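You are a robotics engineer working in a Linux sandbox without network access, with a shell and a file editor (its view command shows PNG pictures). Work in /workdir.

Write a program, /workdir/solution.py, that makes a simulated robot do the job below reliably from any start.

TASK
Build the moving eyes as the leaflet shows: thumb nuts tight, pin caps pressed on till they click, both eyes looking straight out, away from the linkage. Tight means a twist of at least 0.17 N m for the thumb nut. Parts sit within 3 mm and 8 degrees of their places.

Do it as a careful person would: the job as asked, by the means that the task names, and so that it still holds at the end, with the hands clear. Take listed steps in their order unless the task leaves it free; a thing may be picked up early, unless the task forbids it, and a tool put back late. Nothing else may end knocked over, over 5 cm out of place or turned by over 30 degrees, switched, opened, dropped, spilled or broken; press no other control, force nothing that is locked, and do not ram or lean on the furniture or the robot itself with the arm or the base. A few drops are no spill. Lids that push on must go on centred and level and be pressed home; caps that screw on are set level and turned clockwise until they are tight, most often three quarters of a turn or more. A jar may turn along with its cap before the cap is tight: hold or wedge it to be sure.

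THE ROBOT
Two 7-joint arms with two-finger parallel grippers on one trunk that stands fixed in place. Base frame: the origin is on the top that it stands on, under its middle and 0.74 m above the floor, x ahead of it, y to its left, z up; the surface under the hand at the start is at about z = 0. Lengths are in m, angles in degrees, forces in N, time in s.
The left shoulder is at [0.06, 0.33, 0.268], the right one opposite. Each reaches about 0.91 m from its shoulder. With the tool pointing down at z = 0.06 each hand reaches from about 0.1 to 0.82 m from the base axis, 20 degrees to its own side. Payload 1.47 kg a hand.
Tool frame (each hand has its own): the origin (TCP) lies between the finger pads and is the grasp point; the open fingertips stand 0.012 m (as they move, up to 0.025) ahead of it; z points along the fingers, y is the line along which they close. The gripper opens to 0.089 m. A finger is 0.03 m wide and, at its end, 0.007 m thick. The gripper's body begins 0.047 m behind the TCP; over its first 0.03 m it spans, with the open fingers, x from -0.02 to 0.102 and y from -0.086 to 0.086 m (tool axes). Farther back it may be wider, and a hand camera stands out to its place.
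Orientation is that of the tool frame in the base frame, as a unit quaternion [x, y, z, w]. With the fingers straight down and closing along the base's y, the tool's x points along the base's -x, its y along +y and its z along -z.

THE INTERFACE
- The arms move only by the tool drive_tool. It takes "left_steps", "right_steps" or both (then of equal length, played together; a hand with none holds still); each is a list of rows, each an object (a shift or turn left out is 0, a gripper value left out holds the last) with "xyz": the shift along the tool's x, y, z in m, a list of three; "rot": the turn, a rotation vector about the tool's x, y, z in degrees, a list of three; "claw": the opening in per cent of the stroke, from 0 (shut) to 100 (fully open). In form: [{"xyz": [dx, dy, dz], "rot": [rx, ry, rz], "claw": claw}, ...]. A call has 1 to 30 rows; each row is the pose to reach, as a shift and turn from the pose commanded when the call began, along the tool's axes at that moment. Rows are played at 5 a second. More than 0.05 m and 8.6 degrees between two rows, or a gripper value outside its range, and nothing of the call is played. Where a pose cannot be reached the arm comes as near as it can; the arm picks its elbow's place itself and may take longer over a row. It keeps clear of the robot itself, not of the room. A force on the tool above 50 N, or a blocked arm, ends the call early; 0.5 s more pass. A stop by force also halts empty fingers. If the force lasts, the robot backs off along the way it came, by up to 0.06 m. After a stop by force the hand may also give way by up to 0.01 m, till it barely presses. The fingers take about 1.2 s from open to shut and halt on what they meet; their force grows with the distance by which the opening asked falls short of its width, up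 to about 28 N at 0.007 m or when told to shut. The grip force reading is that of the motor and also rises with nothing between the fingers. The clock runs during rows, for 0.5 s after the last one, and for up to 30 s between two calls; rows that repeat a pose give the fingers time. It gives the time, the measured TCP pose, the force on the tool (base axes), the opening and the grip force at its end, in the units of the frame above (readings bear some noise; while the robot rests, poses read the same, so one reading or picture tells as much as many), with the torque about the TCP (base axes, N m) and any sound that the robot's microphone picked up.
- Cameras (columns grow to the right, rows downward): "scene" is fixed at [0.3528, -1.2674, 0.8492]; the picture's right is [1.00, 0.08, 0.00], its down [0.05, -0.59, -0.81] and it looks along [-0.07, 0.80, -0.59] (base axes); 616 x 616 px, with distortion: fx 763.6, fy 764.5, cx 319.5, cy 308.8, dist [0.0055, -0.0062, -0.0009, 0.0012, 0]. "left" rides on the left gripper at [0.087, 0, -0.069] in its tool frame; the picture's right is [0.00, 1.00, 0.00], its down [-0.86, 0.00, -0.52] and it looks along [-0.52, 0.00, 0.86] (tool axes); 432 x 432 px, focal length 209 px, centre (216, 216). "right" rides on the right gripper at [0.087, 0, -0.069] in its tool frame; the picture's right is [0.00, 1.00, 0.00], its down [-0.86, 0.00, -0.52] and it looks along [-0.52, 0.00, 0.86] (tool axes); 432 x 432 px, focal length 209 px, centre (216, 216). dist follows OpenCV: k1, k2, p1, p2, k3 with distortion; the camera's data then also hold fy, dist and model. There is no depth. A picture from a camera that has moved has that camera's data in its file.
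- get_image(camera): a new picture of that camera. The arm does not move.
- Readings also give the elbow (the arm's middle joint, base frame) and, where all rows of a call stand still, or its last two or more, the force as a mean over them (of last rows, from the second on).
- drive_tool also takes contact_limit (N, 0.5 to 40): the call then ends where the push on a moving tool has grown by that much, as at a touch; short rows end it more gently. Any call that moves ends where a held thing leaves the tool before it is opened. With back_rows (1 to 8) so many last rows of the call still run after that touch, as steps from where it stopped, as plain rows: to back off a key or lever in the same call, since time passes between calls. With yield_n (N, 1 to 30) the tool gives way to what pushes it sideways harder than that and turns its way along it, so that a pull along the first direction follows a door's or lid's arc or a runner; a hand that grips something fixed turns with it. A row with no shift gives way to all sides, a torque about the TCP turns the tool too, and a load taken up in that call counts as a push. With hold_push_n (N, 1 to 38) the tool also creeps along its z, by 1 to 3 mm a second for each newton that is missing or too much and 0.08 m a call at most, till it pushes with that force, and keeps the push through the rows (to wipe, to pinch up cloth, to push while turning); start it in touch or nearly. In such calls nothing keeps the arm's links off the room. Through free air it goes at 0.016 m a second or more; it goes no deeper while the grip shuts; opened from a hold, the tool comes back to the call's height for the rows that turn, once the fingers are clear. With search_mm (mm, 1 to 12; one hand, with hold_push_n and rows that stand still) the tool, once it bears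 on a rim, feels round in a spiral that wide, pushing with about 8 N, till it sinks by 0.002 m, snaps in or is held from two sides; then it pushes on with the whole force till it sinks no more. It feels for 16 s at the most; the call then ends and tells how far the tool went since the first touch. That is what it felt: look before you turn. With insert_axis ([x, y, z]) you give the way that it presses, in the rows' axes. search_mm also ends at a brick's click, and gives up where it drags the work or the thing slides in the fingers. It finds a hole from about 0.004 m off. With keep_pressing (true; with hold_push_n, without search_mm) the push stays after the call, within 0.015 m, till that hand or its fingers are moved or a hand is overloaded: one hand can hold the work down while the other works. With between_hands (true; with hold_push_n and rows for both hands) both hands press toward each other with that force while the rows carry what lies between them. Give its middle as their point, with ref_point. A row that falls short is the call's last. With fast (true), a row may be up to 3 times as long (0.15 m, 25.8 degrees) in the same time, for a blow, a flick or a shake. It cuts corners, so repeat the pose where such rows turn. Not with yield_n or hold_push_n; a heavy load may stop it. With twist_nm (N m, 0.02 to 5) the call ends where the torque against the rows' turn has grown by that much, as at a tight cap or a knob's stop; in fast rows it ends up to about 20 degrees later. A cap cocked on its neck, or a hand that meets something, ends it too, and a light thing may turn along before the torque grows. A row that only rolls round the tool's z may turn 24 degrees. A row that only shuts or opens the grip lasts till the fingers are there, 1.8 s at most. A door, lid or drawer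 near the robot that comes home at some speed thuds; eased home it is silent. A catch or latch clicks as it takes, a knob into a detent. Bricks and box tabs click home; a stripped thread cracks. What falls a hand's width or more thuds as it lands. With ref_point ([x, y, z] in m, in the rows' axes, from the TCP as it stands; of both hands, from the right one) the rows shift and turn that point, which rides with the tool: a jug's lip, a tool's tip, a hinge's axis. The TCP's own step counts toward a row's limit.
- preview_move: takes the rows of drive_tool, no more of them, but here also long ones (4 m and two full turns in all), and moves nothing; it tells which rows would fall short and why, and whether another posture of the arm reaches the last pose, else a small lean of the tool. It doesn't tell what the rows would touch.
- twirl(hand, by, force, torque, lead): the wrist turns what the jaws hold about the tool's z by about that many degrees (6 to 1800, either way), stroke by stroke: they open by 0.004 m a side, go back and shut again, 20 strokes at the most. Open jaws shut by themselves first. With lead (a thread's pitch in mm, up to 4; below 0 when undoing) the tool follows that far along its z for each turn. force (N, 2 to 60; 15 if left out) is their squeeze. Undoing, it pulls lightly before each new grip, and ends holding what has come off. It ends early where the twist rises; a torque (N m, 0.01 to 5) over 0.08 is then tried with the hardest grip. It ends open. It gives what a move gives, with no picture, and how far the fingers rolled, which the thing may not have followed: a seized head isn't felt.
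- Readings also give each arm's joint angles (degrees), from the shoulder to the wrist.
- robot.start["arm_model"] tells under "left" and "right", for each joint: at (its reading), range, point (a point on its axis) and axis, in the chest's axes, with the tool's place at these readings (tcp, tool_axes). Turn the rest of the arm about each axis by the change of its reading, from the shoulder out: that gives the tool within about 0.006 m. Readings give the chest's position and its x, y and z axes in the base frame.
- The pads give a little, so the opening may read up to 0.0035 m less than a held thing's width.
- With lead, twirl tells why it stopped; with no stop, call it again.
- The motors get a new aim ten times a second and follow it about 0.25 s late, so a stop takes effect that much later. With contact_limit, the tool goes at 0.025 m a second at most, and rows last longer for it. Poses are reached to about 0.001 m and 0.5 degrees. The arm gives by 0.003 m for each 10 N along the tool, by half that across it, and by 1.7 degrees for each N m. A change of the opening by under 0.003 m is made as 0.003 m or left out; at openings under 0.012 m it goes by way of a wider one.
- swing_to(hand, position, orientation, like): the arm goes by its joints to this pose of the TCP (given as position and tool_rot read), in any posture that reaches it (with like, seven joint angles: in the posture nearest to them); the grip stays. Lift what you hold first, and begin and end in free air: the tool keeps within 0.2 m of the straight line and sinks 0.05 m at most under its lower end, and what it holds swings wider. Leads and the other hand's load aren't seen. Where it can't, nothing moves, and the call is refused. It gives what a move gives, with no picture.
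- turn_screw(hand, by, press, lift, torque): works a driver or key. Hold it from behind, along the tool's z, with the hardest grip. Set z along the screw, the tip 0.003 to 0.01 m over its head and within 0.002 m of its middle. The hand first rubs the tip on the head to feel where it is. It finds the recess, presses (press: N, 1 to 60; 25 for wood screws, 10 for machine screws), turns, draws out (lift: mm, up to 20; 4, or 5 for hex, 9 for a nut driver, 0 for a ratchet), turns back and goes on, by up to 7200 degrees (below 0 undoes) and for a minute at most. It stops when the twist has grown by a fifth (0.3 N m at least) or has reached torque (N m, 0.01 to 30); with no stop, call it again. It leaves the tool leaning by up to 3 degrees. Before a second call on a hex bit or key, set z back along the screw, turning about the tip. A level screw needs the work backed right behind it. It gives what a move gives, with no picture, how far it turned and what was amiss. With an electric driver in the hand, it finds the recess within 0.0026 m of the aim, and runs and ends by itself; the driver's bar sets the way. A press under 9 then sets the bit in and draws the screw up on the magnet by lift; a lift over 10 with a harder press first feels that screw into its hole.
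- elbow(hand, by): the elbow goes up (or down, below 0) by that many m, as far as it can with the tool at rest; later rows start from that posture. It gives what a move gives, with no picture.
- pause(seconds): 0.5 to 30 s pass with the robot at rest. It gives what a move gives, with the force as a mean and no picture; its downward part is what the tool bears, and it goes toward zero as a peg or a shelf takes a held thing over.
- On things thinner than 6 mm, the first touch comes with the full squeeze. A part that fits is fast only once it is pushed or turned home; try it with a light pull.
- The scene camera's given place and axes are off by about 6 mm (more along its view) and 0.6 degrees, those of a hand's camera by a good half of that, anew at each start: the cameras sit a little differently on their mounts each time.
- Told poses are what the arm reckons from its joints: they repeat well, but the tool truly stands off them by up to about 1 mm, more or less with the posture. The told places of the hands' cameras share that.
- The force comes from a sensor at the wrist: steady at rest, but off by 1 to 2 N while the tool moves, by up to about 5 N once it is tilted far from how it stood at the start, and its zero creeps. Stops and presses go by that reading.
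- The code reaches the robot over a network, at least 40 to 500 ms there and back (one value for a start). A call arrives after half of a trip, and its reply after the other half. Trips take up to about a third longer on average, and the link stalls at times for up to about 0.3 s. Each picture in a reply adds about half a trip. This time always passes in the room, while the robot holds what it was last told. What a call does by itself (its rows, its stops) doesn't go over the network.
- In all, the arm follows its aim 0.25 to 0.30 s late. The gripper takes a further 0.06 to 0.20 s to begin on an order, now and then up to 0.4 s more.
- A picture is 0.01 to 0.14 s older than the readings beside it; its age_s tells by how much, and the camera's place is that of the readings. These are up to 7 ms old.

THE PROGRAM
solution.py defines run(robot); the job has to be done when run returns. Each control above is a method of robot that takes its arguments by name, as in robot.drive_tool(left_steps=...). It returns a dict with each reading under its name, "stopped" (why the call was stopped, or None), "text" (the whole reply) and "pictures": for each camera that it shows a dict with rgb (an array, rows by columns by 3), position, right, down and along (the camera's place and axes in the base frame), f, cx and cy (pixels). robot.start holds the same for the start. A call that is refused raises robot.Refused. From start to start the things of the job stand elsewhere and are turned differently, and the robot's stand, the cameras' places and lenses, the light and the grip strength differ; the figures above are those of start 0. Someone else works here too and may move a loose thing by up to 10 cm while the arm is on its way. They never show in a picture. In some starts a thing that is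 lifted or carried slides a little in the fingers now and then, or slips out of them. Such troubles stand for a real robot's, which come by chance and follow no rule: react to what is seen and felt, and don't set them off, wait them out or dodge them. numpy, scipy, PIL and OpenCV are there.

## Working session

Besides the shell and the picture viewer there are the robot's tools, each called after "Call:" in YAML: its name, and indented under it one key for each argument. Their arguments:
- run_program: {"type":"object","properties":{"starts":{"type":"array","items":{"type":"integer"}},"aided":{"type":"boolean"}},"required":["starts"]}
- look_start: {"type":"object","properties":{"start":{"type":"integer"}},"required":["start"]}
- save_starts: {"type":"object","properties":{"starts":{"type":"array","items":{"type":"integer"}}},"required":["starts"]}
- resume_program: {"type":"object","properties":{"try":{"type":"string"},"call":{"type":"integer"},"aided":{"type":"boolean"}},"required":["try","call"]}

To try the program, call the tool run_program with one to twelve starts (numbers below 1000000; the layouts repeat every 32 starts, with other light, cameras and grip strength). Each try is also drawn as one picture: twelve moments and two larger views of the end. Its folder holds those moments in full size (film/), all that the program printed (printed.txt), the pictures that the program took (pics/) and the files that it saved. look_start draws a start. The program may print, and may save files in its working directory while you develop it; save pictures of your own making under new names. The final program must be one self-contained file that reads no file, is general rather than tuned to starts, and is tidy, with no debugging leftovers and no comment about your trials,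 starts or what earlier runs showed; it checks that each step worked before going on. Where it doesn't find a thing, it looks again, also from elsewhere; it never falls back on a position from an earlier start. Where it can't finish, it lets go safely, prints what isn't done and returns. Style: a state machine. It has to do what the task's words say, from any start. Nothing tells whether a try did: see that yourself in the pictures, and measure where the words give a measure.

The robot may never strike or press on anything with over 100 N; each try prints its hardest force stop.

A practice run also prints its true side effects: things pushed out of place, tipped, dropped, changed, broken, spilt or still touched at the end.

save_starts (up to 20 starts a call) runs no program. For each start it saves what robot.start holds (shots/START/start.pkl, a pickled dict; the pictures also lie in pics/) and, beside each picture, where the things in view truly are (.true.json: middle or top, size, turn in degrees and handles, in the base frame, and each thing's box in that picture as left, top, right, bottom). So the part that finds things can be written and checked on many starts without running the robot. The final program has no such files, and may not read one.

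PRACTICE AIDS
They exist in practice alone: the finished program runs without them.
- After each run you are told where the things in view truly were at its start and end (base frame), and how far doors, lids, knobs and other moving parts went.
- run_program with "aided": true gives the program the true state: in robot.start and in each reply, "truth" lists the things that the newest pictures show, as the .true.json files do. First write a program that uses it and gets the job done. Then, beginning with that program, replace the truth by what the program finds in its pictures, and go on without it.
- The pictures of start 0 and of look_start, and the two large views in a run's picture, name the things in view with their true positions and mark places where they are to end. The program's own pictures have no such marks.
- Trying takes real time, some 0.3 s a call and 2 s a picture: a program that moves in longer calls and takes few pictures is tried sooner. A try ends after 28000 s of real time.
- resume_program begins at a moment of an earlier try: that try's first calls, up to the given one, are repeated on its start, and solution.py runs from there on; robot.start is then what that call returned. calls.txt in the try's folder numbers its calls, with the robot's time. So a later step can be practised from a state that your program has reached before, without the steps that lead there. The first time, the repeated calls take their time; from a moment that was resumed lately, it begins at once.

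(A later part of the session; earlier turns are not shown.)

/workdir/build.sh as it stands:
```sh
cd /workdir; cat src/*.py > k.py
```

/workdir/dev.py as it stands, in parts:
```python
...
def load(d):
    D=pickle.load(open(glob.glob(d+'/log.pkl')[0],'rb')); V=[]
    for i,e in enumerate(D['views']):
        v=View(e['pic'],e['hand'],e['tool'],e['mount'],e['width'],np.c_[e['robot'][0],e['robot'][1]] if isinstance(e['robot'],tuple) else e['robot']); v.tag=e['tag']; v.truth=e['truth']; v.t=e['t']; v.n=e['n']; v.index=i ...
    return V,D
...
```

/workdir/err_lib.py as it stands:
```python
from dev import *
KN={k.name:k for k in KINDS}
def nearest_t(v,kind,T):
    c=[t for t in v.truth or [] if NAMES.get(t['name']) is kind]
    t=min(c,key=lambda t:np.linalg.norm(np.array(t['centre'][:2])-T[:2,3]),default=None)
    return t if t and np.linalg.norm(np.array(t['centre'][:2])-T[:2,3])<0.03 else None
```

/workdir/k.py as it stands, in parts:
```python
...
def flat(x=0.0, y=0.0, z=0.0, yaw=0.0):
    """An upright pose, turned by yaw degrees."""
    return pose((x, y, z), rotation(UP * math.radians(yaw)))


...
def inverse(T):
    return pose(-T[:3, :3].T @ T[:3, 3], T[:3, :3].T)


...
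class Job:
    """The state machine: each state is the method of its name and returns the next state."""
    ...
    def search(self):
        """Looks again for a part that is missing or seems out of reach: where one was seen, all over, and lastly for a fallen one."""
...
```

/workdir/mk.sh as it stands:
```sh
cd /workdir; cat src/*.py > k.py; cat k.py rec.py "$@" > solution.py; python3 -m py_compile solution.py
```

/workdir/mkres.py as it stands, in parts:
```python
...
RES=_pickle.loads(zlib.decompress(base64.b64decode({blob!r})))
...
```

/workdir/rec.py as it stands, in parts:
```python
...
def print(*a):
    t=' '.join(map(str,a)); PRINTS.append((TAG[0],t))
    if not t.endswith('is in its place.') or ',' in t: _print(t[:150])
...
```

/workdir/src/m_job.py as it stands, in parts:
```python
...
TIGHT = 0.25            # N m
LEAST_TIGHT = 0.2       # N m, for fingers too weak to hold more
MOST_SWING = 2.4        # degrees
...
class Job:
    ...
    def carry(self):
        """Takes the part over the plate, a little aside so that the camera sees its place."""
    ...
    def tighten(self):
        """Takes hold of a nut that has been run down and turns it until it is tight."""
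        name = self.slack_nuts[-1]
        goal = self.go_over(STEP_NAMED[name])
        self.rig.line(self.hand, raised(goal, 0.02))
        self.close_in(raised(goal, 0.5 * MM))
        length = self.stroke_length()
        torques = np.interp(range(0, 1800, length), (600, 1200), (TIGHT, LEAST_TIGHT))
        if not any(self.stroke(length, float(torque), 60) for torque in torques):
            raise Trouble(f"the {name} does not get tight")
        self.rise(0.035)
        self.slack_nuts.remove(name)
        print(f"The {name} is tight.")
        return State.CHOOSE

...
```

```bash
cd /workdir; sed -i 's/^LEAST_TIGHT = 0.2  /LEAST_TIGHT = 0.19 /; s/(600, 1200), (TIGHT/(600, 1500), (TIGHT/' src/m_job.py; cat > d79.py <<'E'
# the nuts' turn while they are tightened
from err_lib import *
import glob,sys
for d in sorted(sum([glob.glob(g) for g in sys.argv[1:]],[])):
    D=pickle.load(open(d+'/log.pkl','rb')); out=[]
    def nuts(i):
        T=D['views'][i]['truth']; P=D['views'][i]['before']['plate']
        N=[(carry(inverse(P),np.array(t['centre']))[1],t['yaw'],t['centre'][2]*1e3,t['foot_top_z']) for t in T if 'nut' in t['name'] and t['centre'][2]>0.03]
        return {int(n[0]>0.038):n[1:] for n in N}
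    ev=[e for e in D['events'] if e['tag'].endswith('tighten')]
    if len(ev)!=2: continue
    a,b,c=nuts(ev[0]['views']-1),nuts(ev[1]['views']-1),nuts(len(D['views'])-1)
    rolled=[[int(c_[3]['fingers rolled']) for c_ in D['calls'] if e['n0']<c_[0]<=e['n'] and c_[1]=='twirl'] for e in ev]
    try: print(d[5:],rolled,'second',(a[1][0]-b[1][0])%360,(b[1][0]-c[1][0]+180)%360-180,'first',(b[0][0]-c[0][0])%360,[c[k][2] for k in (1,0)])
    except KeyError: pass
E
python3 d79.py 'runs/041_*' 'runs/042_*'
```

```text
041_start102 [[150, 150, 150, 150, 150, 150, 150, 10], [150, 150, 150, 48]] second 73.0 0.0 first 223.0 [[0.038, 0.051], [0.039, 0.052]]
041_start103 [[150, 150, 105], [150, 150, 1]] second 62.0 -1.0 first 218.0 [[0.038, 0.051], [0.039, 0.052]]
041_start105 [[150, 150, 150, 1], [150, 150, 21]] second 73.0 0.0 first 221.0 [[0.038, 0.052], [0.039, 0.052]]
041_start106 [[150, 150, 106], [150, 150, 2]] second 60.0 0.0 first 220.0 [[0.038, 0.052], [0.039, 0.052]]
041_start108 [[150, 150, 106], [150, 150, 17]] second 61.0 0.0 first 220.0 [[0.038, 0.052], [0.039, 0.052]]
041_start109 [[150, 150, 105], [150, 150, 1]] second 67.0 0.0 first 220.0 [[0.038, 0.052], [0.039, 0.052]]
041_start111 [[150, 150, 106], [150, 150, 17]] second 61.0 0.0 first 219.0 [[0.038, 0.052], [0.039, 0.052]]
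041_start115 [[150, 150, 105], [150, 150, 1]] second 61.0 0.0 first 222.0 [[0.038, 0.052], [0.039, 0.052]]
041_start117 [[150, 150, 150, 1], [150, 150, 150, 21]] second 57.0 0.0 first 221.0 [[0.038, 0.052], [0.039, 0.052]]
041_start119 [[150, 150, 82], [150, 150, 17]] second 49.0 0.0 first 219.0 [[0.038, 0.052], [0.039, 0.052]]
041_start121 [[150, 150, 105], [150, 150, 10]] second 52.0 -1.0 first 218.0 [[0.038, 0.052], [0.039, 0.052]]
041_start124 [[150, 150, 30], [51]] second 332.0 0.0 first 47.0 [[0.039, 0.052], [0.039, 0.052]]
042_start128 [[150, 150, 106], [150, 150, 21]] second 57.0 0.0 first 221.0 [[0.038, 0.052], [0.039, 0.052]]
042_start132 [[150, 150, 82], [150, 150, 17]] second 45.0 0.0 first 219.0 [[0.038, 0.051], [0.039, 0.052]]
042_start133 [[150, 150, 83], [150, 104]] second 52.0 -1.0 first 231.0 [[0.038, 0.052], [0.039, 0.052]]
042_start135 [[150, 150, 105], [150, 150, 1]] second 61.0 0.0 first 220.0 [[0.038, 0.051], [0.039, 0.052]]
042_start136 [[150, 150, 104], [150, 150, 1]] second 57.0 -1.0 first 221.0 [[0.038, 0.052], [0.039, 0.052]]
042_start139 [[150, 150, 10], [150, 1]] second 302.0 0.0 first 146.0 [[0.039, 0.052], [0.039, 0.052]]
042_start142 [[150, 150, 106], [150, 150, 1]] second 54.0 0.0 first 221.0 [[0.038, 0.051], [0.039, 0.052]]
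042_start144 [[150, 150, 84], [150, 150, 2]] second 48.0 0.0 first 222.0 [[0.038, 0.051], [0.039, 0.052]]
042_start145 [[150, 150, 106], [150, 150, 17]] second 71.0 0.0 first 250.0 [[0.038, 0.052], [0.039, 0.052]]
042_start146 [[150, 150, 104], [150, 150, 1]] second 66.0 -1.0 first 217.0 [[0.038, 0.052], [0.039, 0.052]]
042_start148 [[150, 150, 107], [120, 81]] second 61.0 -1.0 first 227.0 [[0.038, 0.051], [0.039, 0.052]]
```

```bash
cd /workdir; cat > d80.py <<'E'
from err_lib import *
import sys
for r in sys.argv[1:]:
    D=pickle.load(open('runs/'+r+'/log.pkl','rb')); last=None; print(r)
    for v in D['views']:
        k=int(v['tag'].split(':')[0])
        if k>4 or not v['before'] or v['before']['plate'] is None: continue
        T=v['truth']; P=[t for t in T if 'plate' in t['name']]
        if not P: continue
        Pi=inverse(flat(*P[0]['centre'][:2],0,P[0]['yaw']))
        now=[(t['name'][-5:],[round(z*1e3) for z in t['foot_top_z']],t['tilt']) for t in T if ('motor' in t['name'] or 'nut' in t['name']) and t['centre'][2]>0.02]
        if now!=last and v['tag'].split(':')[1] not in('carry','aim','run_down'): print(' ',v['tag'],now,[(carry(Pi,np.array(t['centre']))[:2]*1e3).round().tolist() for t in T if 'motor' in t['name'] and t['centre'][2]>0.02]); last=now
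E
python3 d80.py 041_start124 042_start139 042_start135
```

```text
041_start124
  0:calibrate [] []
  0:verify [('motor', [9, 42], 0)] [[62.0, 39.0]]
  1:verify [('motor', [9, 42], 0), ('strap', [31, 39], 0)] [[62.0, 39.0], [86.0, 38.0]]
  2:verify [('motor', [9, 42], 0), ('strap', [31, 39], 0), ('b nut', [40, 53], 0)] [[62.0, 39.0], [86.0, 38.0]]
  3:verify [('motor', [9, 42], 0), ('strap', [31, 39], 0), ('b nut', [40, 53], 0), ('b nut', [40, 53], 0)] [[61.0, 39.0], [86.0, 38.0]]
  4:tighten [('motor', [9, 42], 0), ('strap', [31, 40], 1), ('b nut', [40, 53], 0), ('b nut', [39, 52], 0)] [[61.0, 39.0], [85.0, 38.0]]
  4:approach [('motor', [9, 42], 0), ('strap', [31, 39], 1), ('b nut', [39, 52], 0), ('b nut', [39, 52], 0)] [[61.0, 39.0], [85.0, 38.0]]
042_start139
  0:calibrate [] []
  0:verify [('motor', [9, 42], 0)] [[61.0, 38.0]]
  1:verify [('motor', [9, 42], 0), ('strap', [31, 39], 0)] [[61.0, 38.0], [86.0, 38.0]]
  2:verify [('motor', [9, 42], 0), ('strap', [31, 39], 0), ('b nut', [40, 53], 0)] [[61.0, 38.0], [86.0, 39.0]]
  3:verify [('motor', [9, 42], 0), ('strap', [31, 39], 0), ('b nut', [40, 53], 0), ('b nut', [40, 53], 0)] [[61.0, 38.0], [85.0, 38.0]]
  4:tighten [('motor', [9, 42], 0), ('strap', [31, 40], 1), ('b nut', [39, 52], 0), ('b nut', [40, 53], 0)] [[61.0, 38.0], [85.0, 38.0]]
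  4:approach [('motor', [9, 42], 0), ('strap', [31, 39], 0), ('b nut', [39, 52], 0), ('b nut', [39, 52], 0)] [[61.0, 38.0], [85.0, 38.0]]
042_start135
  0:calibrate [] []
  0:verify [('motor', [9, 42], 0)] [[62.0, 39.0]]
  1:verify [('motor', [9, 42], 0), ('strap', [31, 39], 0)] [[62.0, 39.0], [85.0, 38.0]]
  2:verify [('motor', [9, 42], 0), ('strap', [31, 39], 0), ('b nut', [40, 53], 0)] [[63.0, 39.0], [86.0, 38.0]]
  3:verify [('motor', [9, 42], 0), ('strap', [31, 39], 0), ('b nut', [40, 53], 0), ('b nut', [40, 53], 0)] [[62.0, 40.0], [86.0, 37.0]]
  4:tighten [('motor', [9, 42], 0), ('strap', [30, 40], 1), ('b nut', [38, 51], 0), ('b nut', [40, 53], 0)] [[62.0, 40.0], [85.0, 38.0]]
  4:approach [('motor', [9, 42], 0), ('strap', [30, 39], 0), ('b nut', [38, 51], 0), ('b nut', [39, 52], 0)] [[62.0, 39.0], [85.0, 38.0]]
```

```bash
cd /workdir; python3 ev.py 041_start124 '^4:tighten'; cat > tmp/x.py <<'E'
RES['slack']=['first nut','second nut']
_stroke=Job.stroke
def _stroke2(self,*a):
    r=[_stroke(self,*a) for _ in range(3)]; print(r); return any(r)
Job.stroke=_stroke2
E
sh build.sh; python3 mkres.py 041_start124 $(python3 ev.py 041_start124 '^4:tighten' | tail -1| sed 's/.* n[0-9]*-\([0-9]*\) .*/\1/') 4 tmp/x.py
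```

```text
4:tighten n258-271 v68-69 real56 cpu1 dt44 
4:tighten n271-280 v69-70 real32 cpu1 dt26 
4:tighten []
```

Call:
resume_program:
  try: "runs/041_start124"
  call: 280
  aided: true

```text
start 124: the program ran to its end; ended at 796 s after 54 calls; force stops 0; side effects: none; picture: runs/045_start124/film.png
truly, at the start (base frame, m): eye drive plate middle [0.328, -0.209, 0.024], turned -46.0 degrees; white spacer middle [0.106, 0.049, 0.009], turned -32.0 degrees; blue eye lever middle [0.391, -0.026, 0.013], turned 114.0 degrees; eyeball middle [0.317, 0.204, 0.017], turned -78.0 degrees; white spacer middle [0.291, 0.117, 0.009], turned -146.0 degrees; blue eye lever middle [0.199, 0.09, 0.013], turned -126.0 degrees; eyeball middle [0.131, -0.064, 0.017], turned 128.0 degrees; gear motor middle [0.685, -0.234, 0.017], turned 10.0 degrees; motor strap middle [0.571, -0.313, 0.004], turned 48.0 degrees; orange crank wheel middle [0.441, -0.49, 0.014], turned 3.0 degrees; red tie bar middle [0.249, -0.026, 0.012], turned -135.0 degrees; green link middle [0.451, -0.315, 0.004], turned 79.0 degrees; thumb nut middle [0.447, -0.094, 0.007], turned -131.0 degrees; thumb nut middle [0.49, -0.139, 0.007], turned -143.0 degrees; pin cap middle [0.162, 0.126, 0.007], turned -54.0 degrees; pin cap middle [0.311, 0.052, 0.007], turned 166.0 degrees
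truly, at the end (base frame, m): eye drive plate middle [0.327, -0.207, 0.024], turned -46.0 degrees; white spacer middle [0.106, 0.049, 0.009], turned -32.0 degrees; blue eye lever middle [0.391, -0.026, 0.013], turned 114.0 degrees; eyeball middle [0.317, 0.204, 0.017], turned -78.0 degrees; white spacer middle [0.236, -0.195, 0.018], turned -172.0 degrees; blue eye lever middle [0.199, 0.09, 0.013], turned -126.0 degrees; eyeball middle [0.131, -0.064, 0.017], turned 128.0 degrees; gear motor middle [0.397, -0.224, 0.025], turned -46.0 degrees; motor strap middle [0.413, -0.242, 0.035], turned 44.0 degrees; orange crank wheel middle [0.441, -0.49, 0.014], turned 3.0 degrees; red tie bar middle [0.249, -0.026, 0.012], turned -135.0 degrees; green link middle [0.451, -0.315, 0.004], turned 79.0 degrees; thumb nut middle [0.392, -0.263, 0.046], turned 10.0 degrees; thumb nut middle [0.435, -0.221, 0.045], turned 92.0 degrees; pin cap middle [0.162, 0.126, 0.007], turned -54.0 degrees; pin cap middle [0.311, 0.052, 0.007], turned 166.0 degrees
[False, False, True]
The second nut is tight.
[True, True, True]
The first nut is tight.
Not done: second spacer, first lever, second lever, crank, tie bar, link, first lever's cap, second lever's cap, tie bar's cap, crank's cap, first eye
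real 140s robot 796s calls 54 pics 7
```

```bash
cd /workdir; python3 - <<'E'
import pickle,glob,re
D=pickle.load(open('runs/045_start124/log.pkl','rb')); t=0
for c in D['calls']:
    if c[1]=='twirl':
        o=c[3]; print(c[0],round(o['t']-t),c[2]['torque'],{k:v for k,v in o.items() if not re.match('left_|right_|chest|text|truth|t$',k)})
    t=c[3].get('t',t)
for v in D['views'][:3]: print(v['tag'][2:6],[(t['name'][-5:],t['foot_top_z'],t['yaw']) for t in v['truth'] if (re.search('nut|motor',t['name']) and t['centre'][2]>0.02) or 'plate' in t['name']])
E
```

```text
7 11 0.25 {'stopped': None, 'fingers rolled': 150.0, 'strokes': 2}
9 11 0.25 {'stopped': None, 'fingers rolled': 150.0, 'strokes': 2}
11 31 0.25 {'stopped': 'the twist at the wrist rose to the torque asked for', 'fingers rolled': 114.0, 'strokes': 4}
20 14 0.25 {'stopped': 'the twist at the wrist rose to the torque asked for', 'fingers rolled': 1.0, 'strokes': 2}
22 14 0.25 {'stopped': 'the twist at the wrist rose to the torque asked for', 'fingers rolled': 1.0, 'strokes': 2}
24 14 0.25 {'stopped': 'the twist at the wrist rose to the torque asked for', 'fingers rolled': 16.0, 'strokes': 2}
tigh [('plate', [0.0, 0.047], -46.0), ('motor', [0.009, 0.042], -46.0), ('strap', [0.031, 0.039], 44.0), ('b nut', [0.039, 0.052], 30.0), ('b nut', [0.039, 0.052], 93.0)]
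tigh [('plate', [0.0, 0.047], -46.0), ('motor', [0.009, 0.042], -46.0), ('strap', [0.031, 0.039], 44.0), ('b nut', [0.039, 0.052], 30.0), ('b nut', [0.039, 0.052], 92.0)]
appr [('plate', [0.0, 0.047], -46.0), ('motor', [0.009, 0.042], -46.0), ('strap', [0.031, 0.039], 44.0), ('b nut', [0.039, 0.052], 10.0), ('b nut', [0.039, 0.052], 92.0)]
```

```bash
cd /workdir; sh mk.sh; mkdir -p tmp/src_046; cp src/*.py tmp/src_046/
```

```text
(no output)
```

Call:
run_program:
  starts: [162,163,182,184,186,187,189,190,191,201,208,222]
  aided: true

```text
start 162: the program ran to its end; ended at 1288 s after 700 calls; force stops 0; side effects: none; picture: runs/046_start162/film.png
truly, at the start (base frame, m): eye drive plate middle [0.327, -0.149, 0.024], turned -42.0 degrees; white spacer middle [0.498, -0.186, 0.009], turned 24.0 degrees; blue eye lever middle [0.402, -0.019, 0.013], turned -97.0 degrees; eyeball middle [0.281, 0.096, 0.017], turned 28.0 degrees; white spacer middle [0.211, 0.159, 0.009], turned -47.0 degrees; blue eye lever middle [0.1, -0.174, 0.013], turned 101.0 degrees; gear motor middle [0.499, -0.441, 0.017], turned -152.0 degrees; motor strap middle [0.562, -0.317, 0.004], turned 174.0 degrees; orange crank wheel middle [0.176, -0.242, 0.014], turned -2.0 degrees; red tie bar middle [0.138, 0.165, 0.012], turned -40.0 degrees; green link middle [0.711, -0.222, 0.004], turned -45.0 degrees; thumb nut middle [0.306, -0.354, 0.007], turned -58.0 degrees; thumb nut middle [0.492, -0.249, 0.007], turned 58.0 degrees; pin cap middle [0.362, 0.061, 0.007], turned 80.0 degrees; pin cap middle [0.348, -0.378, 0.007], turned 16.0 degrees; pin cap middle [0.645, -0.253, 0.007], turned 89.0 degrees
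truly, at the end (base frame, m): eye drive plate middle [0.325, -0.149, 0.024], turned -43.0 degrees; white spacer middle [0.234, -0.141, 0.018], turned -5.0 degrees; blue eye lever middle [0.249, -0.125, 0.04], turned 48.0 degrees; eyeball middle [0.234, -0.141, 0.054], turned -43.0 degrees; white spacer middle [0.293, -0.195, 0.018], turned -96.0 degrees; blue eye lever middle [0.308, -0.179, 0.04], turned 47.0 degrees; eyeball middle [0.293, -0.195, 0.054], turned -43.0 degrees; gear motor middle [0.396, -0.162, 0.025], turned -43.0 degrees; motor strap middle [0.415, -0.177, 0.035], turned -133.0 degrees; orange crank wheel middle [0.379, -0.146, 0.047], turned -40.0 degrees; red tie bar middle [0.294, -0.135, 0.049], turned -42.0 degrees; green link middle [0.332, -0.145, 0.049], turned -16.0 degrees; thumb nut middle [0.435, -0.156, 0.045], turned 54.0 degrees; thumb nut middle [0.394, -0.2, 0.045], turned 69.0 degrees; pin cap middle [0.371, -0.156, 0.06], turned 22.0 degrees; pin cap middle [0.323, -0.162, 0.052], turned -155.0 degrees
The second nut is tight.
The first nut is tight.
The moving eyes are built.
real 1417s robot 1288s calls 700 pics 140

start 163: the program ran to its end; ended at 1180 s after 671 calls; force stops 0; side effects: none; picture: runs/046_start163/film.png
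truly, at the start (base frame, m): eye drive plate middle [0.35, -0.144, 0.024], turned -45.0 degrees; white spacer middle [0.189, 0.087, 0.009], turned -19.0 degrees; eyeball middle [0.091, -0.113, 0.017], turned -4.0 degrees; white spacer middle [0.199, -0.156, 0.009], turned 161.0 degrees; blue eye lever middle [0.209, -0.025, 0.013], turned -141.0 degrees; eyeball middle [0.378, 0.012, 0.017], turned 47.0 degrees; gear motor middle [0.313, -0.365, 0.017], turned -49.0 degrees; motor strap middle [0.19, -0.268, 0.004], turned 133.0 degrees; orange crank wheel middle [0.61, -0.295, 0.014], turned -54.0 degrees; green link middle [0.542, -0.123, 0.004], turned 147.0 degrees; thumb nut middle [0.57, -0.219, 0.007], turned -101.0 degrees; thumb nut middle [0.477, -0.234, 0.007], turned 102.0 degrees; pin cap middle [0.269, 0.001, 0.007], turned -174.0 degrees; pin cap middle [0.247, 0.187, 0.007], turned 173.0 degrees; pin cap middle [0.481, -0.373, 0.007], turned -34.0 degrees; pin cap middle [0.457, -0.04, 0.007], turned 27.0 degrees
truly, at the end (base frame, m): eye drive plate middle [0.346, -0.149, 0.024], turned -48.0 degrees; white spacer middle [0.309, -0.192, 0.018], turned -63.0 degrees; blue eye lever middle [0.326, -0.177, 0.04], turned 42.0 degrees; eyeball middle [0.309, -0.192, 0.054], turned -49.0 degrees; white spacer middle [0.255, -0.133, 0.018], turned 177.0 degrees; blue eye lever middle [0.272, -0.118, 0.04], turned 42.0 degrees; eyeball middle [0.255, -0.133, 0.054], turned -49.0 degrees; gear motor middle [0.415, -0.168, 0.025], turned -48.0 degrees; motor strap middle [0.432, -0.186, 0.035], turned -138.0 degrees; orange crank wheel middle [0.399, -0.15, 0.047], turned -45.0 degrees; red tie bar middle [0.316, -0.132, 0.049], turned -48.0 degrees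; green link middle [0.353, -0.146, 0.049], turned -20.0 degrees; thumb nut middle [0.454, -0.166, 0.045], turned 57.0 degrees; thumb nut middle [0.409, -0.207, 0.045], turned 105.0 degrees; pin cap middle [0.342, -0.162, 0.052], turned -180.0 degrees; pin cap middle [0.316, -0.132, 0.06], turned 141.0 degrees
The second nut is tight.
The first nut is tight.
The moving eyes are built.
real 1307s robot 1180s calls 670 pics 137

start 182: the program ran to its end; ended at 2825 s after 1653 calls; force stops 1, the hardest at 90 N; side effects: sh long thumb tipped; sh long thumb was pushed out of place; sh leaflet was pushed out of place; picture: runs/046_start182/film.png
truly, at the start (base frame, m): eye drive plate middle [0.327, -0.132, 0.024], turned -48.0 degrees; white spacer middle [0.136, -0.282, 0.009], turned -145.0 degrees; blue eye lever middle [0.158, -0.064, 0.013], turned 137.0 degrees; eyeball middle [0.204, -0.289, 0.017], turned -32.0 degrees; white spacer middle [0.075, 0.007, 0.009], turned 54.0 degrees; blue eye lever middle [0.372, 0.016, 0.013], turned 102.0 degrees; eyeball middle [0.183, 0.04, 0.017], turned 16.0 degrees; gear motor middle [0.615, -0.302, 0.017], turned -148.0 degrees; motor strap middle [0.384, -0.31, 0.004], turned 45.0 degrees; orange crank wheel middle [0.455, -0.431, 0.014], turned -78.0 degrees; red tie bar middle [0.159, 0.152, 0.012], turned -57.0 degrees; green link middle [0.688, -0.219, 0.004], turned 161.0 degrees; thumb nut middle [0.461, -0.048, 0.007], turned -125.0 degrees; thumb nut middle [0.545, -0.21, 0.007], turned -165.0 degrees; pin cap middle [0.218, -0.011, 0.007], turned -166.0 degrees; pin cap middle [0.288, 0.061, 0.007], turned -137.0 degrees
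truly, at the end (base frame, m): eye drive plate middle [0.327, -0.133, 0.024], turned -48.0 degrees; white spacer middle [0.29, -0.176, 0.018], turned 47.0 degrees; blue eye lever middle [0.253, -0.102, 0.04], turned 41.0 degrees; eyeball middle [0.204, -0.289, 0.017], turned -32.0 degrees; white spacer middle [0.237, -0.116, 0.018], turned 85.0 degrees; blue eye lever middle [0.306, -0.161, 0.04], turned 41.0 degrees; eyeball middle [0.183, 0.04, 0.017], turned 16.0 degrees; gear motor middle [0.396, -0.154, 0.025], turned -49.0 degrees; motor strap middle [0.412, -0.171, 0.035], turned 41.0 degrees; orange crank wheel middle [0.381, -0.136, 0.047], turned -53.0 degrees; red tie bar middle [0.296, -0.117, 0.049], turned -49.0 degrees; green link middle [0.333, -0.13, 0.049], turned -20.0 degrees; thumb nut middle [0.39, -0.191, 0.045], turned 85.0 degrees; thumb nut middle [0.435, -0.152, 0.045], turned 5.0 degrees; pin cap middle [0.323, -0.147, 0.052], turned -159.0 degrees; pin cap middle [0.211, 0.365, 0.007], turned -88.0 degrees
The second nut is tight.
The first nut is tight.
crank, grasp: the crank wheel is not where it was
tie bar's cap, carry: the part slipped out of the right hand
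The first nut is no longer seen in its place.
The second nut is no longer seen in its place.
The strap is no longer seen in its place.
Giving up: no motor strap was found within reach.
Not done: strap, first nut, second nut, tie bar's cap, crank's cap, first eye, second eye.
real 2426s robot 2825s calls 1653 pics 359

start 184: the program ran to its end; ended at 1409 s after 739 calls; force stops 0; side effects: none; picture: runs/046_start184/film.png
truly, at the start (base frame, m): eye drive plate middle [0.324, -0.235, 0.024], turned -130.0 degrees; white spacer middle [0.08, 0.064, 0.009], turned 86.0 degrees; blue eye lever middle [0.225, -0.012, 0.013], turned -100.0 degrees; eyeball middle [0.32, 0.204, 0.017], turned 15.0 degrees; white spacer middle [0.194, -0.163, 0.009], turned -90.0 degrees; blue eye lever middle [0.14, -0.063, 0.013], turned 48.0 degrees; eyeball middle [0.38, -0.038, 0.017], turned 158.0 degrees; gear motor middle [0.492, -0.357, 0.017], turned 60.0 degrees; motor strap middle [0.44, -0.123, 0.004], turned -40.0 degrees; orange crank wheel middle [0.651, -0.268, 0.014], turned -90.0 degrees; red tie bar middle [0.247, -0.083, 0.012], turned -115.0 degrees; green link middle [0.534, -0.174, 0.004], turned 77.0 degrees; thumb nut middle [0.507, -0.255, 0.007], turned 107.0 degrees; thumb nut middle [0.583, -0.348, 0.007], turned 97.0 degrees; pin cap middle [0.291, 0.023, 0.007], turned -110.0 degrees; pin cap middle [0.107, 0.012, 0.007], turned 19.0 degrees
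truly, at the end (base frame, m): eye drive plate middle [0.323, -0.234, 0.024], turned -131.0 degrees; white spacer middle [0.275, -0.203, 0.018], turned -29.0 degrees; blue eye lever middle [0.344, -0.157, 0.04], turned -41.0 degrees; eyeball middle [0.327, -0.142, 0.054], turned -131.0 degrees; white spacer middle [0.327, -0.142, 0.018], turned -76.0 degrees; blue eye lever middle [0.292, -0.218, 0.04], turned -41.0 degrees; eyeball middle [0.275, -0.204, 0.054], turned -131.0 degrees; gear motor middle [0.312, -0.306, 0.025], turned -131.0 degrees; motor strap middle [0.297, -0.324, 0.035], turned -41.0 degrees; orange crank wheel middle [0.328, -0.288, 0.047], turned -127.0 degrees; red tie bar middle [0.335, -0.203, 0.049], turned -130.0 degrees; green link middle [0.326, -0.241, 0.049], turned 78.0 degrees; thumb nut middle [0.274, -0.305, 0.045], turned 48.0 degrees; thumb nut middle [0.319, -0.344, 0.045], turned 71.0 degrees; pin cap middle [0.361, -0.172, 0.052], turned -116.0 degrees; pin cap middle [0.318, -0.28, 0.06], turned -65.0 degrees
The second nut is tight.
The first nut is tight.
The moving eyes are built.
real 1489s robot 1408s calls 739 pics 144

start 186: the program ran to its end; ended at 1236 s after 706 calls; force stops 0; side effects: none; picture: runs/046_start186/film.png
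truly, at the start (base frame, m): eye drive plate middle [0.296, -0.199, 0.024], turned -90.0 degrees; blue eye lever middle [0.403, 0.143, 0.013], turned -32.0 degrees; eyeball middle [0.513, 0.103, 0.017], turned -172.0 degrees; white spacer middle [0.369, -0.031, 0.009], turned -146.0 degrees; eyeball middle [0.434, -0.171, 0.017], turned -21.0 degrees; gear motor middle [0.163, -0.221, 0.017], turned -113.0 degrees; motor strap middle [0.35, -0.394, 0.004], turned 63.0 degrees; orange crank wheel middle [0.261, -0.455, 0.014], turned -4.0 degrees; red tie bar middle [0.437, -0.079, 0.012], turned -82.0 degrees; green link middle [0.257, -0.359, 0.004], turned -25.0 degrees; thumb nut middle [0.445, -0.41, 0.007], turned -81.0 degrees; thumb nut middle [0.421, -0.304, 0.007], turned -92.0 degrees; pin cap middle [0.33, 0.012, 0.007], turned 96.0 degrees; pin cap middle [0.464, 0.055, 0.007], turned -13.0 degrees; pin cap middle [0.178, -0.39, 0.007], turned -76.0 degrees; pin cap middle [0.184, -0.427, 0.007], turned 14.0 degrees
truly, at the end (base frame, m): eye drive plate middle [0.295, -0.199, 0.024], turned -90.0 degrees; white spacer middle [0.239, -0.207, 0.018], turned 67.0 degrees; blue eye lever middle [0.261, -0.127, 0.04], turned -2.0 degrees; eyeball middle [0.238, -0.127, 0.054], turned -92.0 degrees; white spacer middle [0.239, -0.127, 0.018], turned -166.0 degrees; blue eye lever middle [0.261, -0.207, 0.04], turned -2.0 degrees; eyeball middle [0.238, -0.207, 0.054], turned -92.0 degrees; gear motor middle [0.333, -0.261, 0.025], turned -91.0 degrees; motor strap middle [0.334, -0.284, 0.035], turned 180.0 degrees; orange crank wheel middle [0.334, -0.237, 0.047], turned -87.0 degrees; red tie bar middle [0.284, -0.168, 0.049], turned -90.0 degrees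; green link middle [0.302, -0.203, 0.049], turned -63.0 degrees; thumb nut middle [0.303, -0.285, 0.045], turned -137.0 degrees; thumb nut middle [0.363, -0.285, 0.045], turned 82.0 degrees; pin cap middle [0.284, -0.128, 0.052], turned 92.0 degrees; pin cap middle [0.283, -0.208, 0.052], turned -56.0 degrees
The second nut is tight.
The first nut is tight.
The moving eyes are built.
real 1267s robot 1236s calls 706 pics 143

start 187: the program ran to its end; ended at 1179 s after 660 calls; force stops 0; side effects: none; picture: runs/046_start187/film.png
truly, at the start (base frame, m): eye drive plate middle [0.349, -0.124, 0.024], turned -48.0 degrees; white spacer middle [0.477, -0.221, 0.009], turned 6.0 degrees; blue eye lever middle [0.144, 0.043, 0.013], turned 55.0 degrees; eyeball middle [0.286, 0.044, 0.017], turned -97.0 degrees; white spacer middle [0.137, -0.051, 0.009], turned 131.0 degrees; blue eye lever middle [0.183, -0.218, 0.013], turned -52.0 degrees; eyeball middle [0.227, 0.137, 0.017], turned 151.0 degrees; gear motor middle [0.699, -0.195, 0.017], turned 63.0 degrees; motor strap middle [0.434, -0.393, 0.004], turned 144.0 degrees; orange crank wheel middle [0.318, -0.367, 0.014], turned -41.0 degrees; red tie bar middle [0.104, -0.159, 0.012], turned -179.0 degrees; green link middle [0.571, -0.321, 0.004], turned 131.0 degrees; thumb nut middle [0.536, -0.164, 0.007], turned 115.0 degrees; thumb nut middle [0.401, -0.467, 0.007], turned -148.0 degrees; pin cap middle [0.181, -0.009, 0.007], turned 23.0 degrees; pin cap middle [0.198, -0.04, 0.007], turned -123.0 degrees
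truly, at the end (base frame, m): eye drive plate middle [0.348, -0.124, 0.024], turned -48.0 degrees; white spacer middle [0.258, -0.108, 0.018], turned 5.0 degrees; blue eye lever middle [0.276, -0.093, 0.04], turned 40.0 degrees; eyeball middle [0.259, -0.108, 0.054], turned -50.0 degrees; white spacer middle [0.312, -0.167, 0.018], turned 94.0 degrees; blue eye lever middle [0.329, -0.153, 0.04], turned 40.0 degrees; eyeball middle [0.311, -0.167, 0.054], turned -48.0 degrees; gear motor middle [0.418, -0.144, 0.025], turned -48.0 degrees; motor strap middle [0.434, -0.161, 0.035], turned -138.0 degrees; orange crank wheel middle [0.402, -0.126, 0.047], turned -44.0 degrees; red tie bar middle [0.319, -0.108, 0.049], turned 132.0 degrees; green link middle [0.356, -0.122, 0.049], turned 160.0 degrees; thumb nut middle [0.457, -0.142, 0.045], turned -87.0 degrees; thumb nut middle [0.412, -0.182, 0.045], turned -114.0 degrees; pin cap middle [0.319, -0.108, 0.06], turned -9.0 degrees; pin cap middle [0.346, -0.139, 0.052], turned -155.0 degrees
The second nut is tight.
The first nut is tight.
The moving eyes are built.
real 1306s robot 1178s calls 660 pics 139

start 189: the program ran to its end; ended at 1296 s after 722 calls; force stops 0; side effects: none; picture: runs/046_start189/film.png
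truly, at the start (base frame, m): eye drive plate middle [0.277, 0.099, 0.024], turned -179.0 degrees; white spacer middle [0.274, -0.041, 0.009], turned 2.0 degrees; blue eye lever middle [0.34, 0.357, 0.013], turned 11.0 degrees; eyeball middle [0.497, 0.441, 0.017], turned 17.0 degrees; white spacer middle [0.206, 0.227, 0.009], turned 176.0 degrees; blue eye lever middle [0.46, 0.23, 0.013], turned 84.0 degrees; eyeball middle [0.454, 0.102, 0.017], turned -178.0 degrees; gear motor middle [0.438, -0.132, 0.017], turned 65.0 degrees; motor strap middle [0.339, -0.168, 0.004], turned -73.0 degrees; orange crank wheel middle [0.179, -0.212, 0.014], turned -45.0 degrees; red tie bar middle [0.41, 0.317, 0.012], turned -2.0 degrees; green link middle [0.186, -0.114, 0.004], turned -58.0 degrees; thumb nut middle [0.274, -0.097, 0.007], turned 151.0 degrees; thumb nut middle [0.43, -0.226, 0.007], turned -36.0 degrees; pin cap middle [0.398, 0.212, 0.007], turned 25.0 degrees; pin cap middle [0.298, 0.213, 0.007], turned -9.0 degrees
truly, at the end (base frame, m): eye drive plate middle [0.274, 0.099, 0.024], turned 179.0 degrees; white spacer middle [0.348, 0.154, 0.018], turned -9.0 degrees; blue eye lever middle [0.268, 0.133, 0.04], turned -90.0 degrees; eyeball middle [0.347, 0.154, 0.054], turned 180.0 degrees; white spacer middle [0.268, 0.156, 0.018], turned 179.0 degrees; blue eye lever middle [0.347, 0.131, 0.04], turned -90.0 degrees; eyeball middle [0.268, 0.156, 0.054], turned -180.0 degrees; gear motor middle [0.213, 0.061, 0.025], turned 179.0 degrees; motor strap middle [0.189, 0.061, 0.035], turned -91.0 degrees; orange crank wheel middle [0.237, 0.061, 0.047], turned 178.0 degrees; red tie bar middle [0.308, 0.11, 0.049], turned -1.0 degrees; green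 link middle [0.273, 0.092, 0.049], turned 26.0 degrees; thumb nut middle [0.189, 0.091, 0.045], turned 176.0 degrees; thumb nut middle [0.188, 0.031, 0.045], turned 94.0 degrees; pin cap middle [0.347, 0.109, 0.052], turned 4.0 degrees; pin cap middle [0.268, 0.111, 0.052], turned -10.0 degrees
The second nut is tight.
The first nut is tight.
The moving eyes are built.
real 1530s robot 1296s calls 722 pics 143

start 190: the program ran to its end; ended at 1342 s after 712 calls; force stops 0; side effects: none; picture: runs/046_start190/film.png
truly, at the start (base frame, m): eye drive plate middle [0.346, -0.142, 0.024], turned -46.0 degrees; white spacer middle [0.133, 0.075, 0.009], turned -169.0 degrees; blue eye lever middle [0.164, -0.217, 0.013], turned -60.0 degrees; eyeball middle [0.202, 0.006, 0.017], turned -127.0 degrees; white spacer middle [0.082, -0.064, 0.009], turned -81.0 degrees; blue eye lever middle [0.223, 0.113, 0.013], turned 8.0 degrees; eyeball middle [0.282, 0.039, 0.017], turned -130.0 degrees; gear motor middle [0.308, -0.34, 0.017], turned 155.0 degrees; motor strap middle [0.411, -0.326, 0.004], turned 26.0 degrees; orange crank wheel middle [0.534, -0.323, 0.014], turned -170.0 degrees; red tie bar middle [0.295, 0.275, 0.012], turned -64.0 degrees; green link middle [0.348, -0.485, 0.004], turned 60.0 degrees; thumb nut middle [0.533, -0.239, 0.007], turned 55.0 degrees; thumb nut middle [0.594, -0.356, 0.007], turned 114.0 degrees; pin cap middle [0.495, -0.205, 0.007], turned -62.0 degrees; pin cap middle [0.175, -0.149, 0.007], turned -9.0 degrees
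truly, at the end (base frame, m): eye drive plate middle [0.345, -0.141, 0.024], turned -46.0 degrees; white spacer middle [0.255, -0.127, 0.018], turned 156.0 degrees; blue eye lever middle [0.326, -0.17, 0.04], turned 43.0 degrees; eyeball middle [0.31, -0.186, 0.054], turned -47.0 degrees; white spacer middle [0.309, -0.186, 0.018], turned -44.0 degrees; blue eye lever middle [0.271, -0.112, 0.04], turned 43.0 degrees; eyeball middle [0.255, -0.128, 0.054], turned -48.0 degrees; gear motor middle [0.416, -0.16, 0.025], turned -47.0 degrees; motor strap middle [0.432, -0.176, 0.035], turned 44.0 degrees; orange crank wheel middle [0.399, -0.142, 0.047], turned -46.0 degrees; red tie bar middle [0.315, -0.126, 0.049], turned -46.0 degrees; green link middle [0.353, -0.139, 0.049], turned 161.0 degrees; thumb nut middle [0.41, -0.197, 0.045], turned 70.0 degrees; thumb nut middle [0.454, -0.156, 0.045], turned 119.0 degrees; pin cap middle [0.288, -0.097, 0.052], turned -25.0 degrees; pin cap middle [0.39, -0.151, 0.06], turned 12.0 degrees
The second nut is tight.
The first nut is tight.
crank's cap, grasp: the pin cap is not where it was
The moving eyes are built.
real 1420s robot 1342s calls 712 pics 144

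start 191: the program ran to its end; ended at 1268 s after 725 calls; force stops 0; side effects: none; picture: runs/046_start191/film.png
truly, at the start (base frame, m): eye drive plate middle [0.35, -0.144, 0.024], turned -45.0 degrees; white spacer middle [0.074, -0.096, 0.009], turned -160.0 degrees; blue eye lever middle [0.291, 0.178, 0.013], turned 151.0 degrees; eyeball middle [0.322, 0.08, 0.017], turned -105.0 degrees; white spacer middle [0.249, -0.038, 0.009], turned 91.0 degrees; blue eye lever middle [0.278, -0.317, 0.013], turned -83.0 degrees; eyeball middle [0.386, 0.007, 0.017], turned 107.0 degrees; gear motor middle [0.494, -0.331, 0.017], turned 148.0 degrees; motor strap middle [0.497, -0.244, 0.004], turned 110.0 degrees; orange crank wheel middle [0.486, -0.092, 0.014], turned 149.0 degrees; red tie bar middle [0.182, 0.02, 0.012], turned -52.0 degrees; green link middle [0.33, -0.454, 0.004], turned -163.0 degrees; thumb nut middle [0.667, -0.28, 0.007], turned -99.0 degrees; thumb nut middle [0.58, -0.188, 0.007], turned 133.0 degrees; pin cap middle [0.225, -0.189, 0.007], turned -19.0 degrees; pin cap middle [0.268, 0.099, 0.007], turned 65.0 degrees
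truly, at the end (base frame, m): eye drive plate middle [0.348, -0.143, 0.024], turned -47.0 degrees; white spacer middle [0.257, -0.128, 0.018], turned -130.0 degrees; blue eye lever middle [0.328, -0.172, 0.04], turned 41.0 degrees; eyeball middle [0.257, -0.129, 0.054], turned -48.0 degrees; white spacer middle [0.311, -0.187, 0.018], turned 81.0 degrees; blue eye lever middle [0.274, -0.114, 0.04], turned 42.0 degrees; eyeball middle [0.311, -0.187, 0.054], turned -49.0 degrees; gear motor middle [0.418, -0.162, 0.025], turned -48.0 degrees; motor strap middle [0.434, -0.179, 0.035], turned 43.0 degrees; orange crank wheel middle [0.403, -0.144, 0.047], turned -46.0 degrees; red tie bar middle [0.318, -0.128, 0.049], turned -47.0 degrees; green link middle [0.356, -0.141, 0.049], turned 162.0 degrees; thumb nut middle [0.456, -0.159, 0.045], turned 58.0 degrees; thumb nut middle [0.412, -0.2, 0.045], turned 132.0 degrees; pin cap middle [0.345, -0.158, 0.052], turned -13.0 degrees; pin cap middle [0.393, -0.153, 0.06], turned 30.0 degrees
The second nut is tight.
The first nut is tight.
first lever, insert: the left hand has no way to [ 0.268 -0.122  0.05 ]
The moving eyes are built.
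real 1369s robot 1268s calls 725 pics 152

start 201: the program ran to its end; ended at 1488 s after 734 calls; force stops 0; side effects: none; picture: runs/046_start201/film.png
truly, at the start (base frame, m): eye drive plate middle [0.35, -0.144, 0.024], turned -45.0 degrees; white spacer middle [0.183, -0.003, 0.009], turned -75.0 degrees; blue eye lever middle [0.09, 0.163, 0.013], turned 136.0 degrees; eyeball middle [0.264, 0.021, 0.017], turned -82.0 degrees; white spacer middle [0.12, -0.178, 0.009], turned 171.0 degrees; blue eye lever middle [0.074, -0.084, 0.013], turned 31.0 degrees; eyeball middle [0.286, 0.107, 0.017], turned 43.0 degrees; gear motor middle [0.509, -0.111, 0.017], turned 105.0 degrees; motor strap middle [0.601, -0.226, 0.004], turned -175.0 degrees; orange crank wheel middle [0.346, -0.431, 0.014], turned -86.0 degrees; red tie bar middle [0.196, 0.089, 0.012], turned -34.0 degrees; green link middle [0.466, -0.292, 0.004], turned -43.0 degrees; thumb nut middle [0.243, -0.368, 0.007], turned 109.0 degrees; thumb nut middle [0.223, -0.222, 0.007], turned 32.0 degrees; pin cap middle [0.231, 0.197, 0.007], turned -115.0 degrees; pin cap middle [0.72, -0.182, 0.007], turned 88.0 degrees
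truly, at the end (base frame, m): eye drive plate middle [0.349, -0.143, 0.024], turned -45.0 degrees; white spacer middle [0.315, -0.188, 0.018], turned -74.0 degrees; blue eye lever middle [0.273, -0.116, 0.04], turned 45.0 degrees; eyeball middle [0.258, -0.132, 0.054], turned -44.0 degrees; white spacer middle [0.257, -0.131, 0.018], turned -177.0 degrees; blue eye lever middle [0.33, -0.172, 0.04], turned 45.0 degrees; eyeball middle [0.313, -0.188, 0.054], turned -45.0 degrees; gear motor middle [0.419, -0.159, 0.025], turned -46.0 degrees; motor strap middle [0.437, -0.176, 0.035], turned -135.0 degrees; orange crank wheel middle [0.403, -0.142, 0.047], turned -45.0 degrees; red tie bar middle [0.317, -0.128, 0.049], turned -45.0 degrees; green link middle [0.355, -0.139, 0.049], turned -17.0 degrees; thumb nut middle [0.458, -0.155, 0.045], turned 127.0 degrees; thumb nut middle [0.415, -0.198, 0.045], turned 40.0 degrees; pin cap middle [0.346, -0.156, 0.052], turned -155.0 degrees; pin cap middle [0.394, -0.151, 0.06], turned -6.0 degrees
motor, grasp: the gear motor is not where it was
The second nut is tight.
The first nut is tight.
The moving eyes are built.
real 1554s robot 1488s calls 733 pics 150

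start 208: the program ran to its end; ended at 1412 s after 798 calls; force stops 0; side effects: none; picture: runs/046_start208/film.png
truly, at the start (base frame, m): eye drive plate middle [0.272, -0.274, 0.024], turned -134.0 degrees; white spacer middle [0.099, 0.108, 0.009], turned -140.0 degrees; blue eye lever middle [0.274, -0.081, 0.013], turned 19.0 degrees; white spacer middle [0.28, 0.129, 0.009], turned -92.0 degrees; blue eye lever middle [0.249, 0.176, 0.013], turned 29.0 degrees; eyeball middle [0.231, 0.037, 0.017], turned 126.0 degrees; gear motor middle [0.372, -0.45, 0.017], turned -153.0 degrees; motor strap middle [0.621, -0.252, 0.004], turned -134.0 degrees; orange crank wheel middle [0.443, -0.106, 0.014], turned 7.0 degrees; red tie bar middle [0.17, -0.137, 0.012], turned 120.0 degrees; green link middle [0.359, -0.023, 0.004], turned -133.0 degrees; thumb nut middle [0.52, -0.25, 0.007], turned 94.0 degrees; thumb nut middle [0.34, -0.134, 0.007], turned -2.0 degrees; pin cap middle [0.217, -0.047, 0.007], turned 104.0 degrees; pin cap middle [0.36, 0.208, 0.007], turned -145.0 degrees; pin cap middle [0.526, -0.327, 0.007], turned 135.0 degrees
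truly, at the end (base frame, m): eye drive plate middle [0.271, -0.274, 0.024], turned -134.0 degrees; white spacer middle [0.282, -0.183, 0.018], turned 180.0 degrees; blue eye lever middle [0.299, -0.198, 0.04], turned -42.0 degrees; eyeball middle [0.226, -0.24, 0.054], turned -131.0 degrees; white spacer middle [0.226, -0.24, 0.018], turned -117.0 degrees; blue eye lever middle [0.243, -0.255, 0.04], turned -41.0 degrees; eyeball middle [0.282, -0.183, 0.054], turned -132.0 degrees; gear motor middle [0.256, -0.344, 0.025], turned -135.0 degrees; motor strap middle [0.24, -0.362, 0.035], turned -44.0 degrees; orange crank wheel middle [0.273, -0.327, 0.047], turned -138.0 degrees; red tie bar middle [0.288, -0.241, 0.049], turned 45.0 degrees; green link middle [0.276, -0.279, 0.049], turned -107.0 degrees; thumb nut middle [0.261, -0.383, 0.045], turned -142.0 degrees; thumb nut middle [0.218, -0.341, 0.045], turned -33.0 degrees; pin cap middle [0.259, -0.27, 0.052], turned 109.0 degrees; pin cap middle [0.264, -0.318, 0.06], turned 174.0 degrees
The second nut is tight.
The first nut is tight.
tie bar, insert: the left hand has no way to [ 0.285 -0.243  0.061]
The moving eyes are built.
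real 1514s robot 1412s calls 797 pics 152

start 222: the program ran to its end; ended at 1468 s after 781 calls; force stops 0; side effects: none; picture: runs/046_start222/film.png
truly, at the start (base frame, m): eye drive plate middle [0.346, -0.142, 0.024], turned -46.0 degrees; white spacer middle [0.133, 0.075, 0.009], turned -169.0 degrees; blue eye lever middle [0.164, -0.217, 0.013], turned -60.0 degrees; eyeball middle [0.202, 0.006, 0.017], turned -127.0 degrees; blue eye lever middle [0.223, 0.113, 0.013], turned 8.0 degrees; eyeball middle [0.282, 0.039, 0.017], turned -130.0 degrees; gear motor middle [0.308, -0.34, 0.017], turned 155.0 degrees; motor strap middle [0.411, -0.326, 0.004], turned 26.0 degrees; orange crank wheel middle [0.534, -0.323, 0.014], turned -170.0 degrees; red tie bar middle [0.295, 0.275, 0.012], turned -64.0 degrees; green link middle [0.348, -0.485, 0.004], turned 60.0 degrees; thumb nut middle [0.533, -0.239, 0.007], turned 55.0 degrees; thumb nut middle [0.594, -0.356, 0.007], turned 114.0 degrees; pin cap middle [0.495, -0.205, 0.007], turned -62.0 degrees; pin cap middle [0.175, -0.149, 0.007], turned -9.0 degrees; pin cap middle [0.503, -0.362, 0.007], turned 55.0 degrees
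truly, at the end (base frame, m): eye drive plate middle [0.347, -0.143, 0.024], turned -47.0 degrees; white spacer middle [0.256, -0.129, 0.018], turned 135.0 degrees; blue eye lever middle [0.327, -0.172, 0.04], turned 45.0 degrees; eyeball middle [0.256, -0.13, 0.054], turned -46.0 degrees; white spacer middle [0.311, -0.188, 0.018], turned -55.0 degrees; blue eye lever middle [0.272, -0.114, 0.04], turned 45.0 degrees; eyeball middle [0.311, -0.187, 0.054], turned -46.0 degrees; gear motor middle [0.417, -0.162, 0.025], turned -47.0 degrees; motor strap middle [0.434, -0.178, 0.035], turned 43.0 degrees; orange crank wheel middle [0.401, -0.144, 0.047], turned -45.0 degrees; red tie bar middle [0.316, -0.127, 0.049], turned -47.0 degrees; green link middle [0.354, -0.14, 0.049], turned 161.0 degrees; thumb nut middle [0.455, -0.158, 0.045], turned -152.0 degrees; thumb nut middle [0.412, -0.2, 0.045], turned 121.0 degrees; pin cap middle [0.391, -0.153, 0.06], turned -42.0 degrees; pin cap middle [0.343, -0.156, 0.052], turned 13.0 degrees
strap, carry: the part slipped out of the right hand
The second nut is tight.
The first nut is tight.
crank's cap, grasp: the part slipped out of the right hand
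The moving eyes are built.
real 1522s robot 1468s calls 781 pics 159
```

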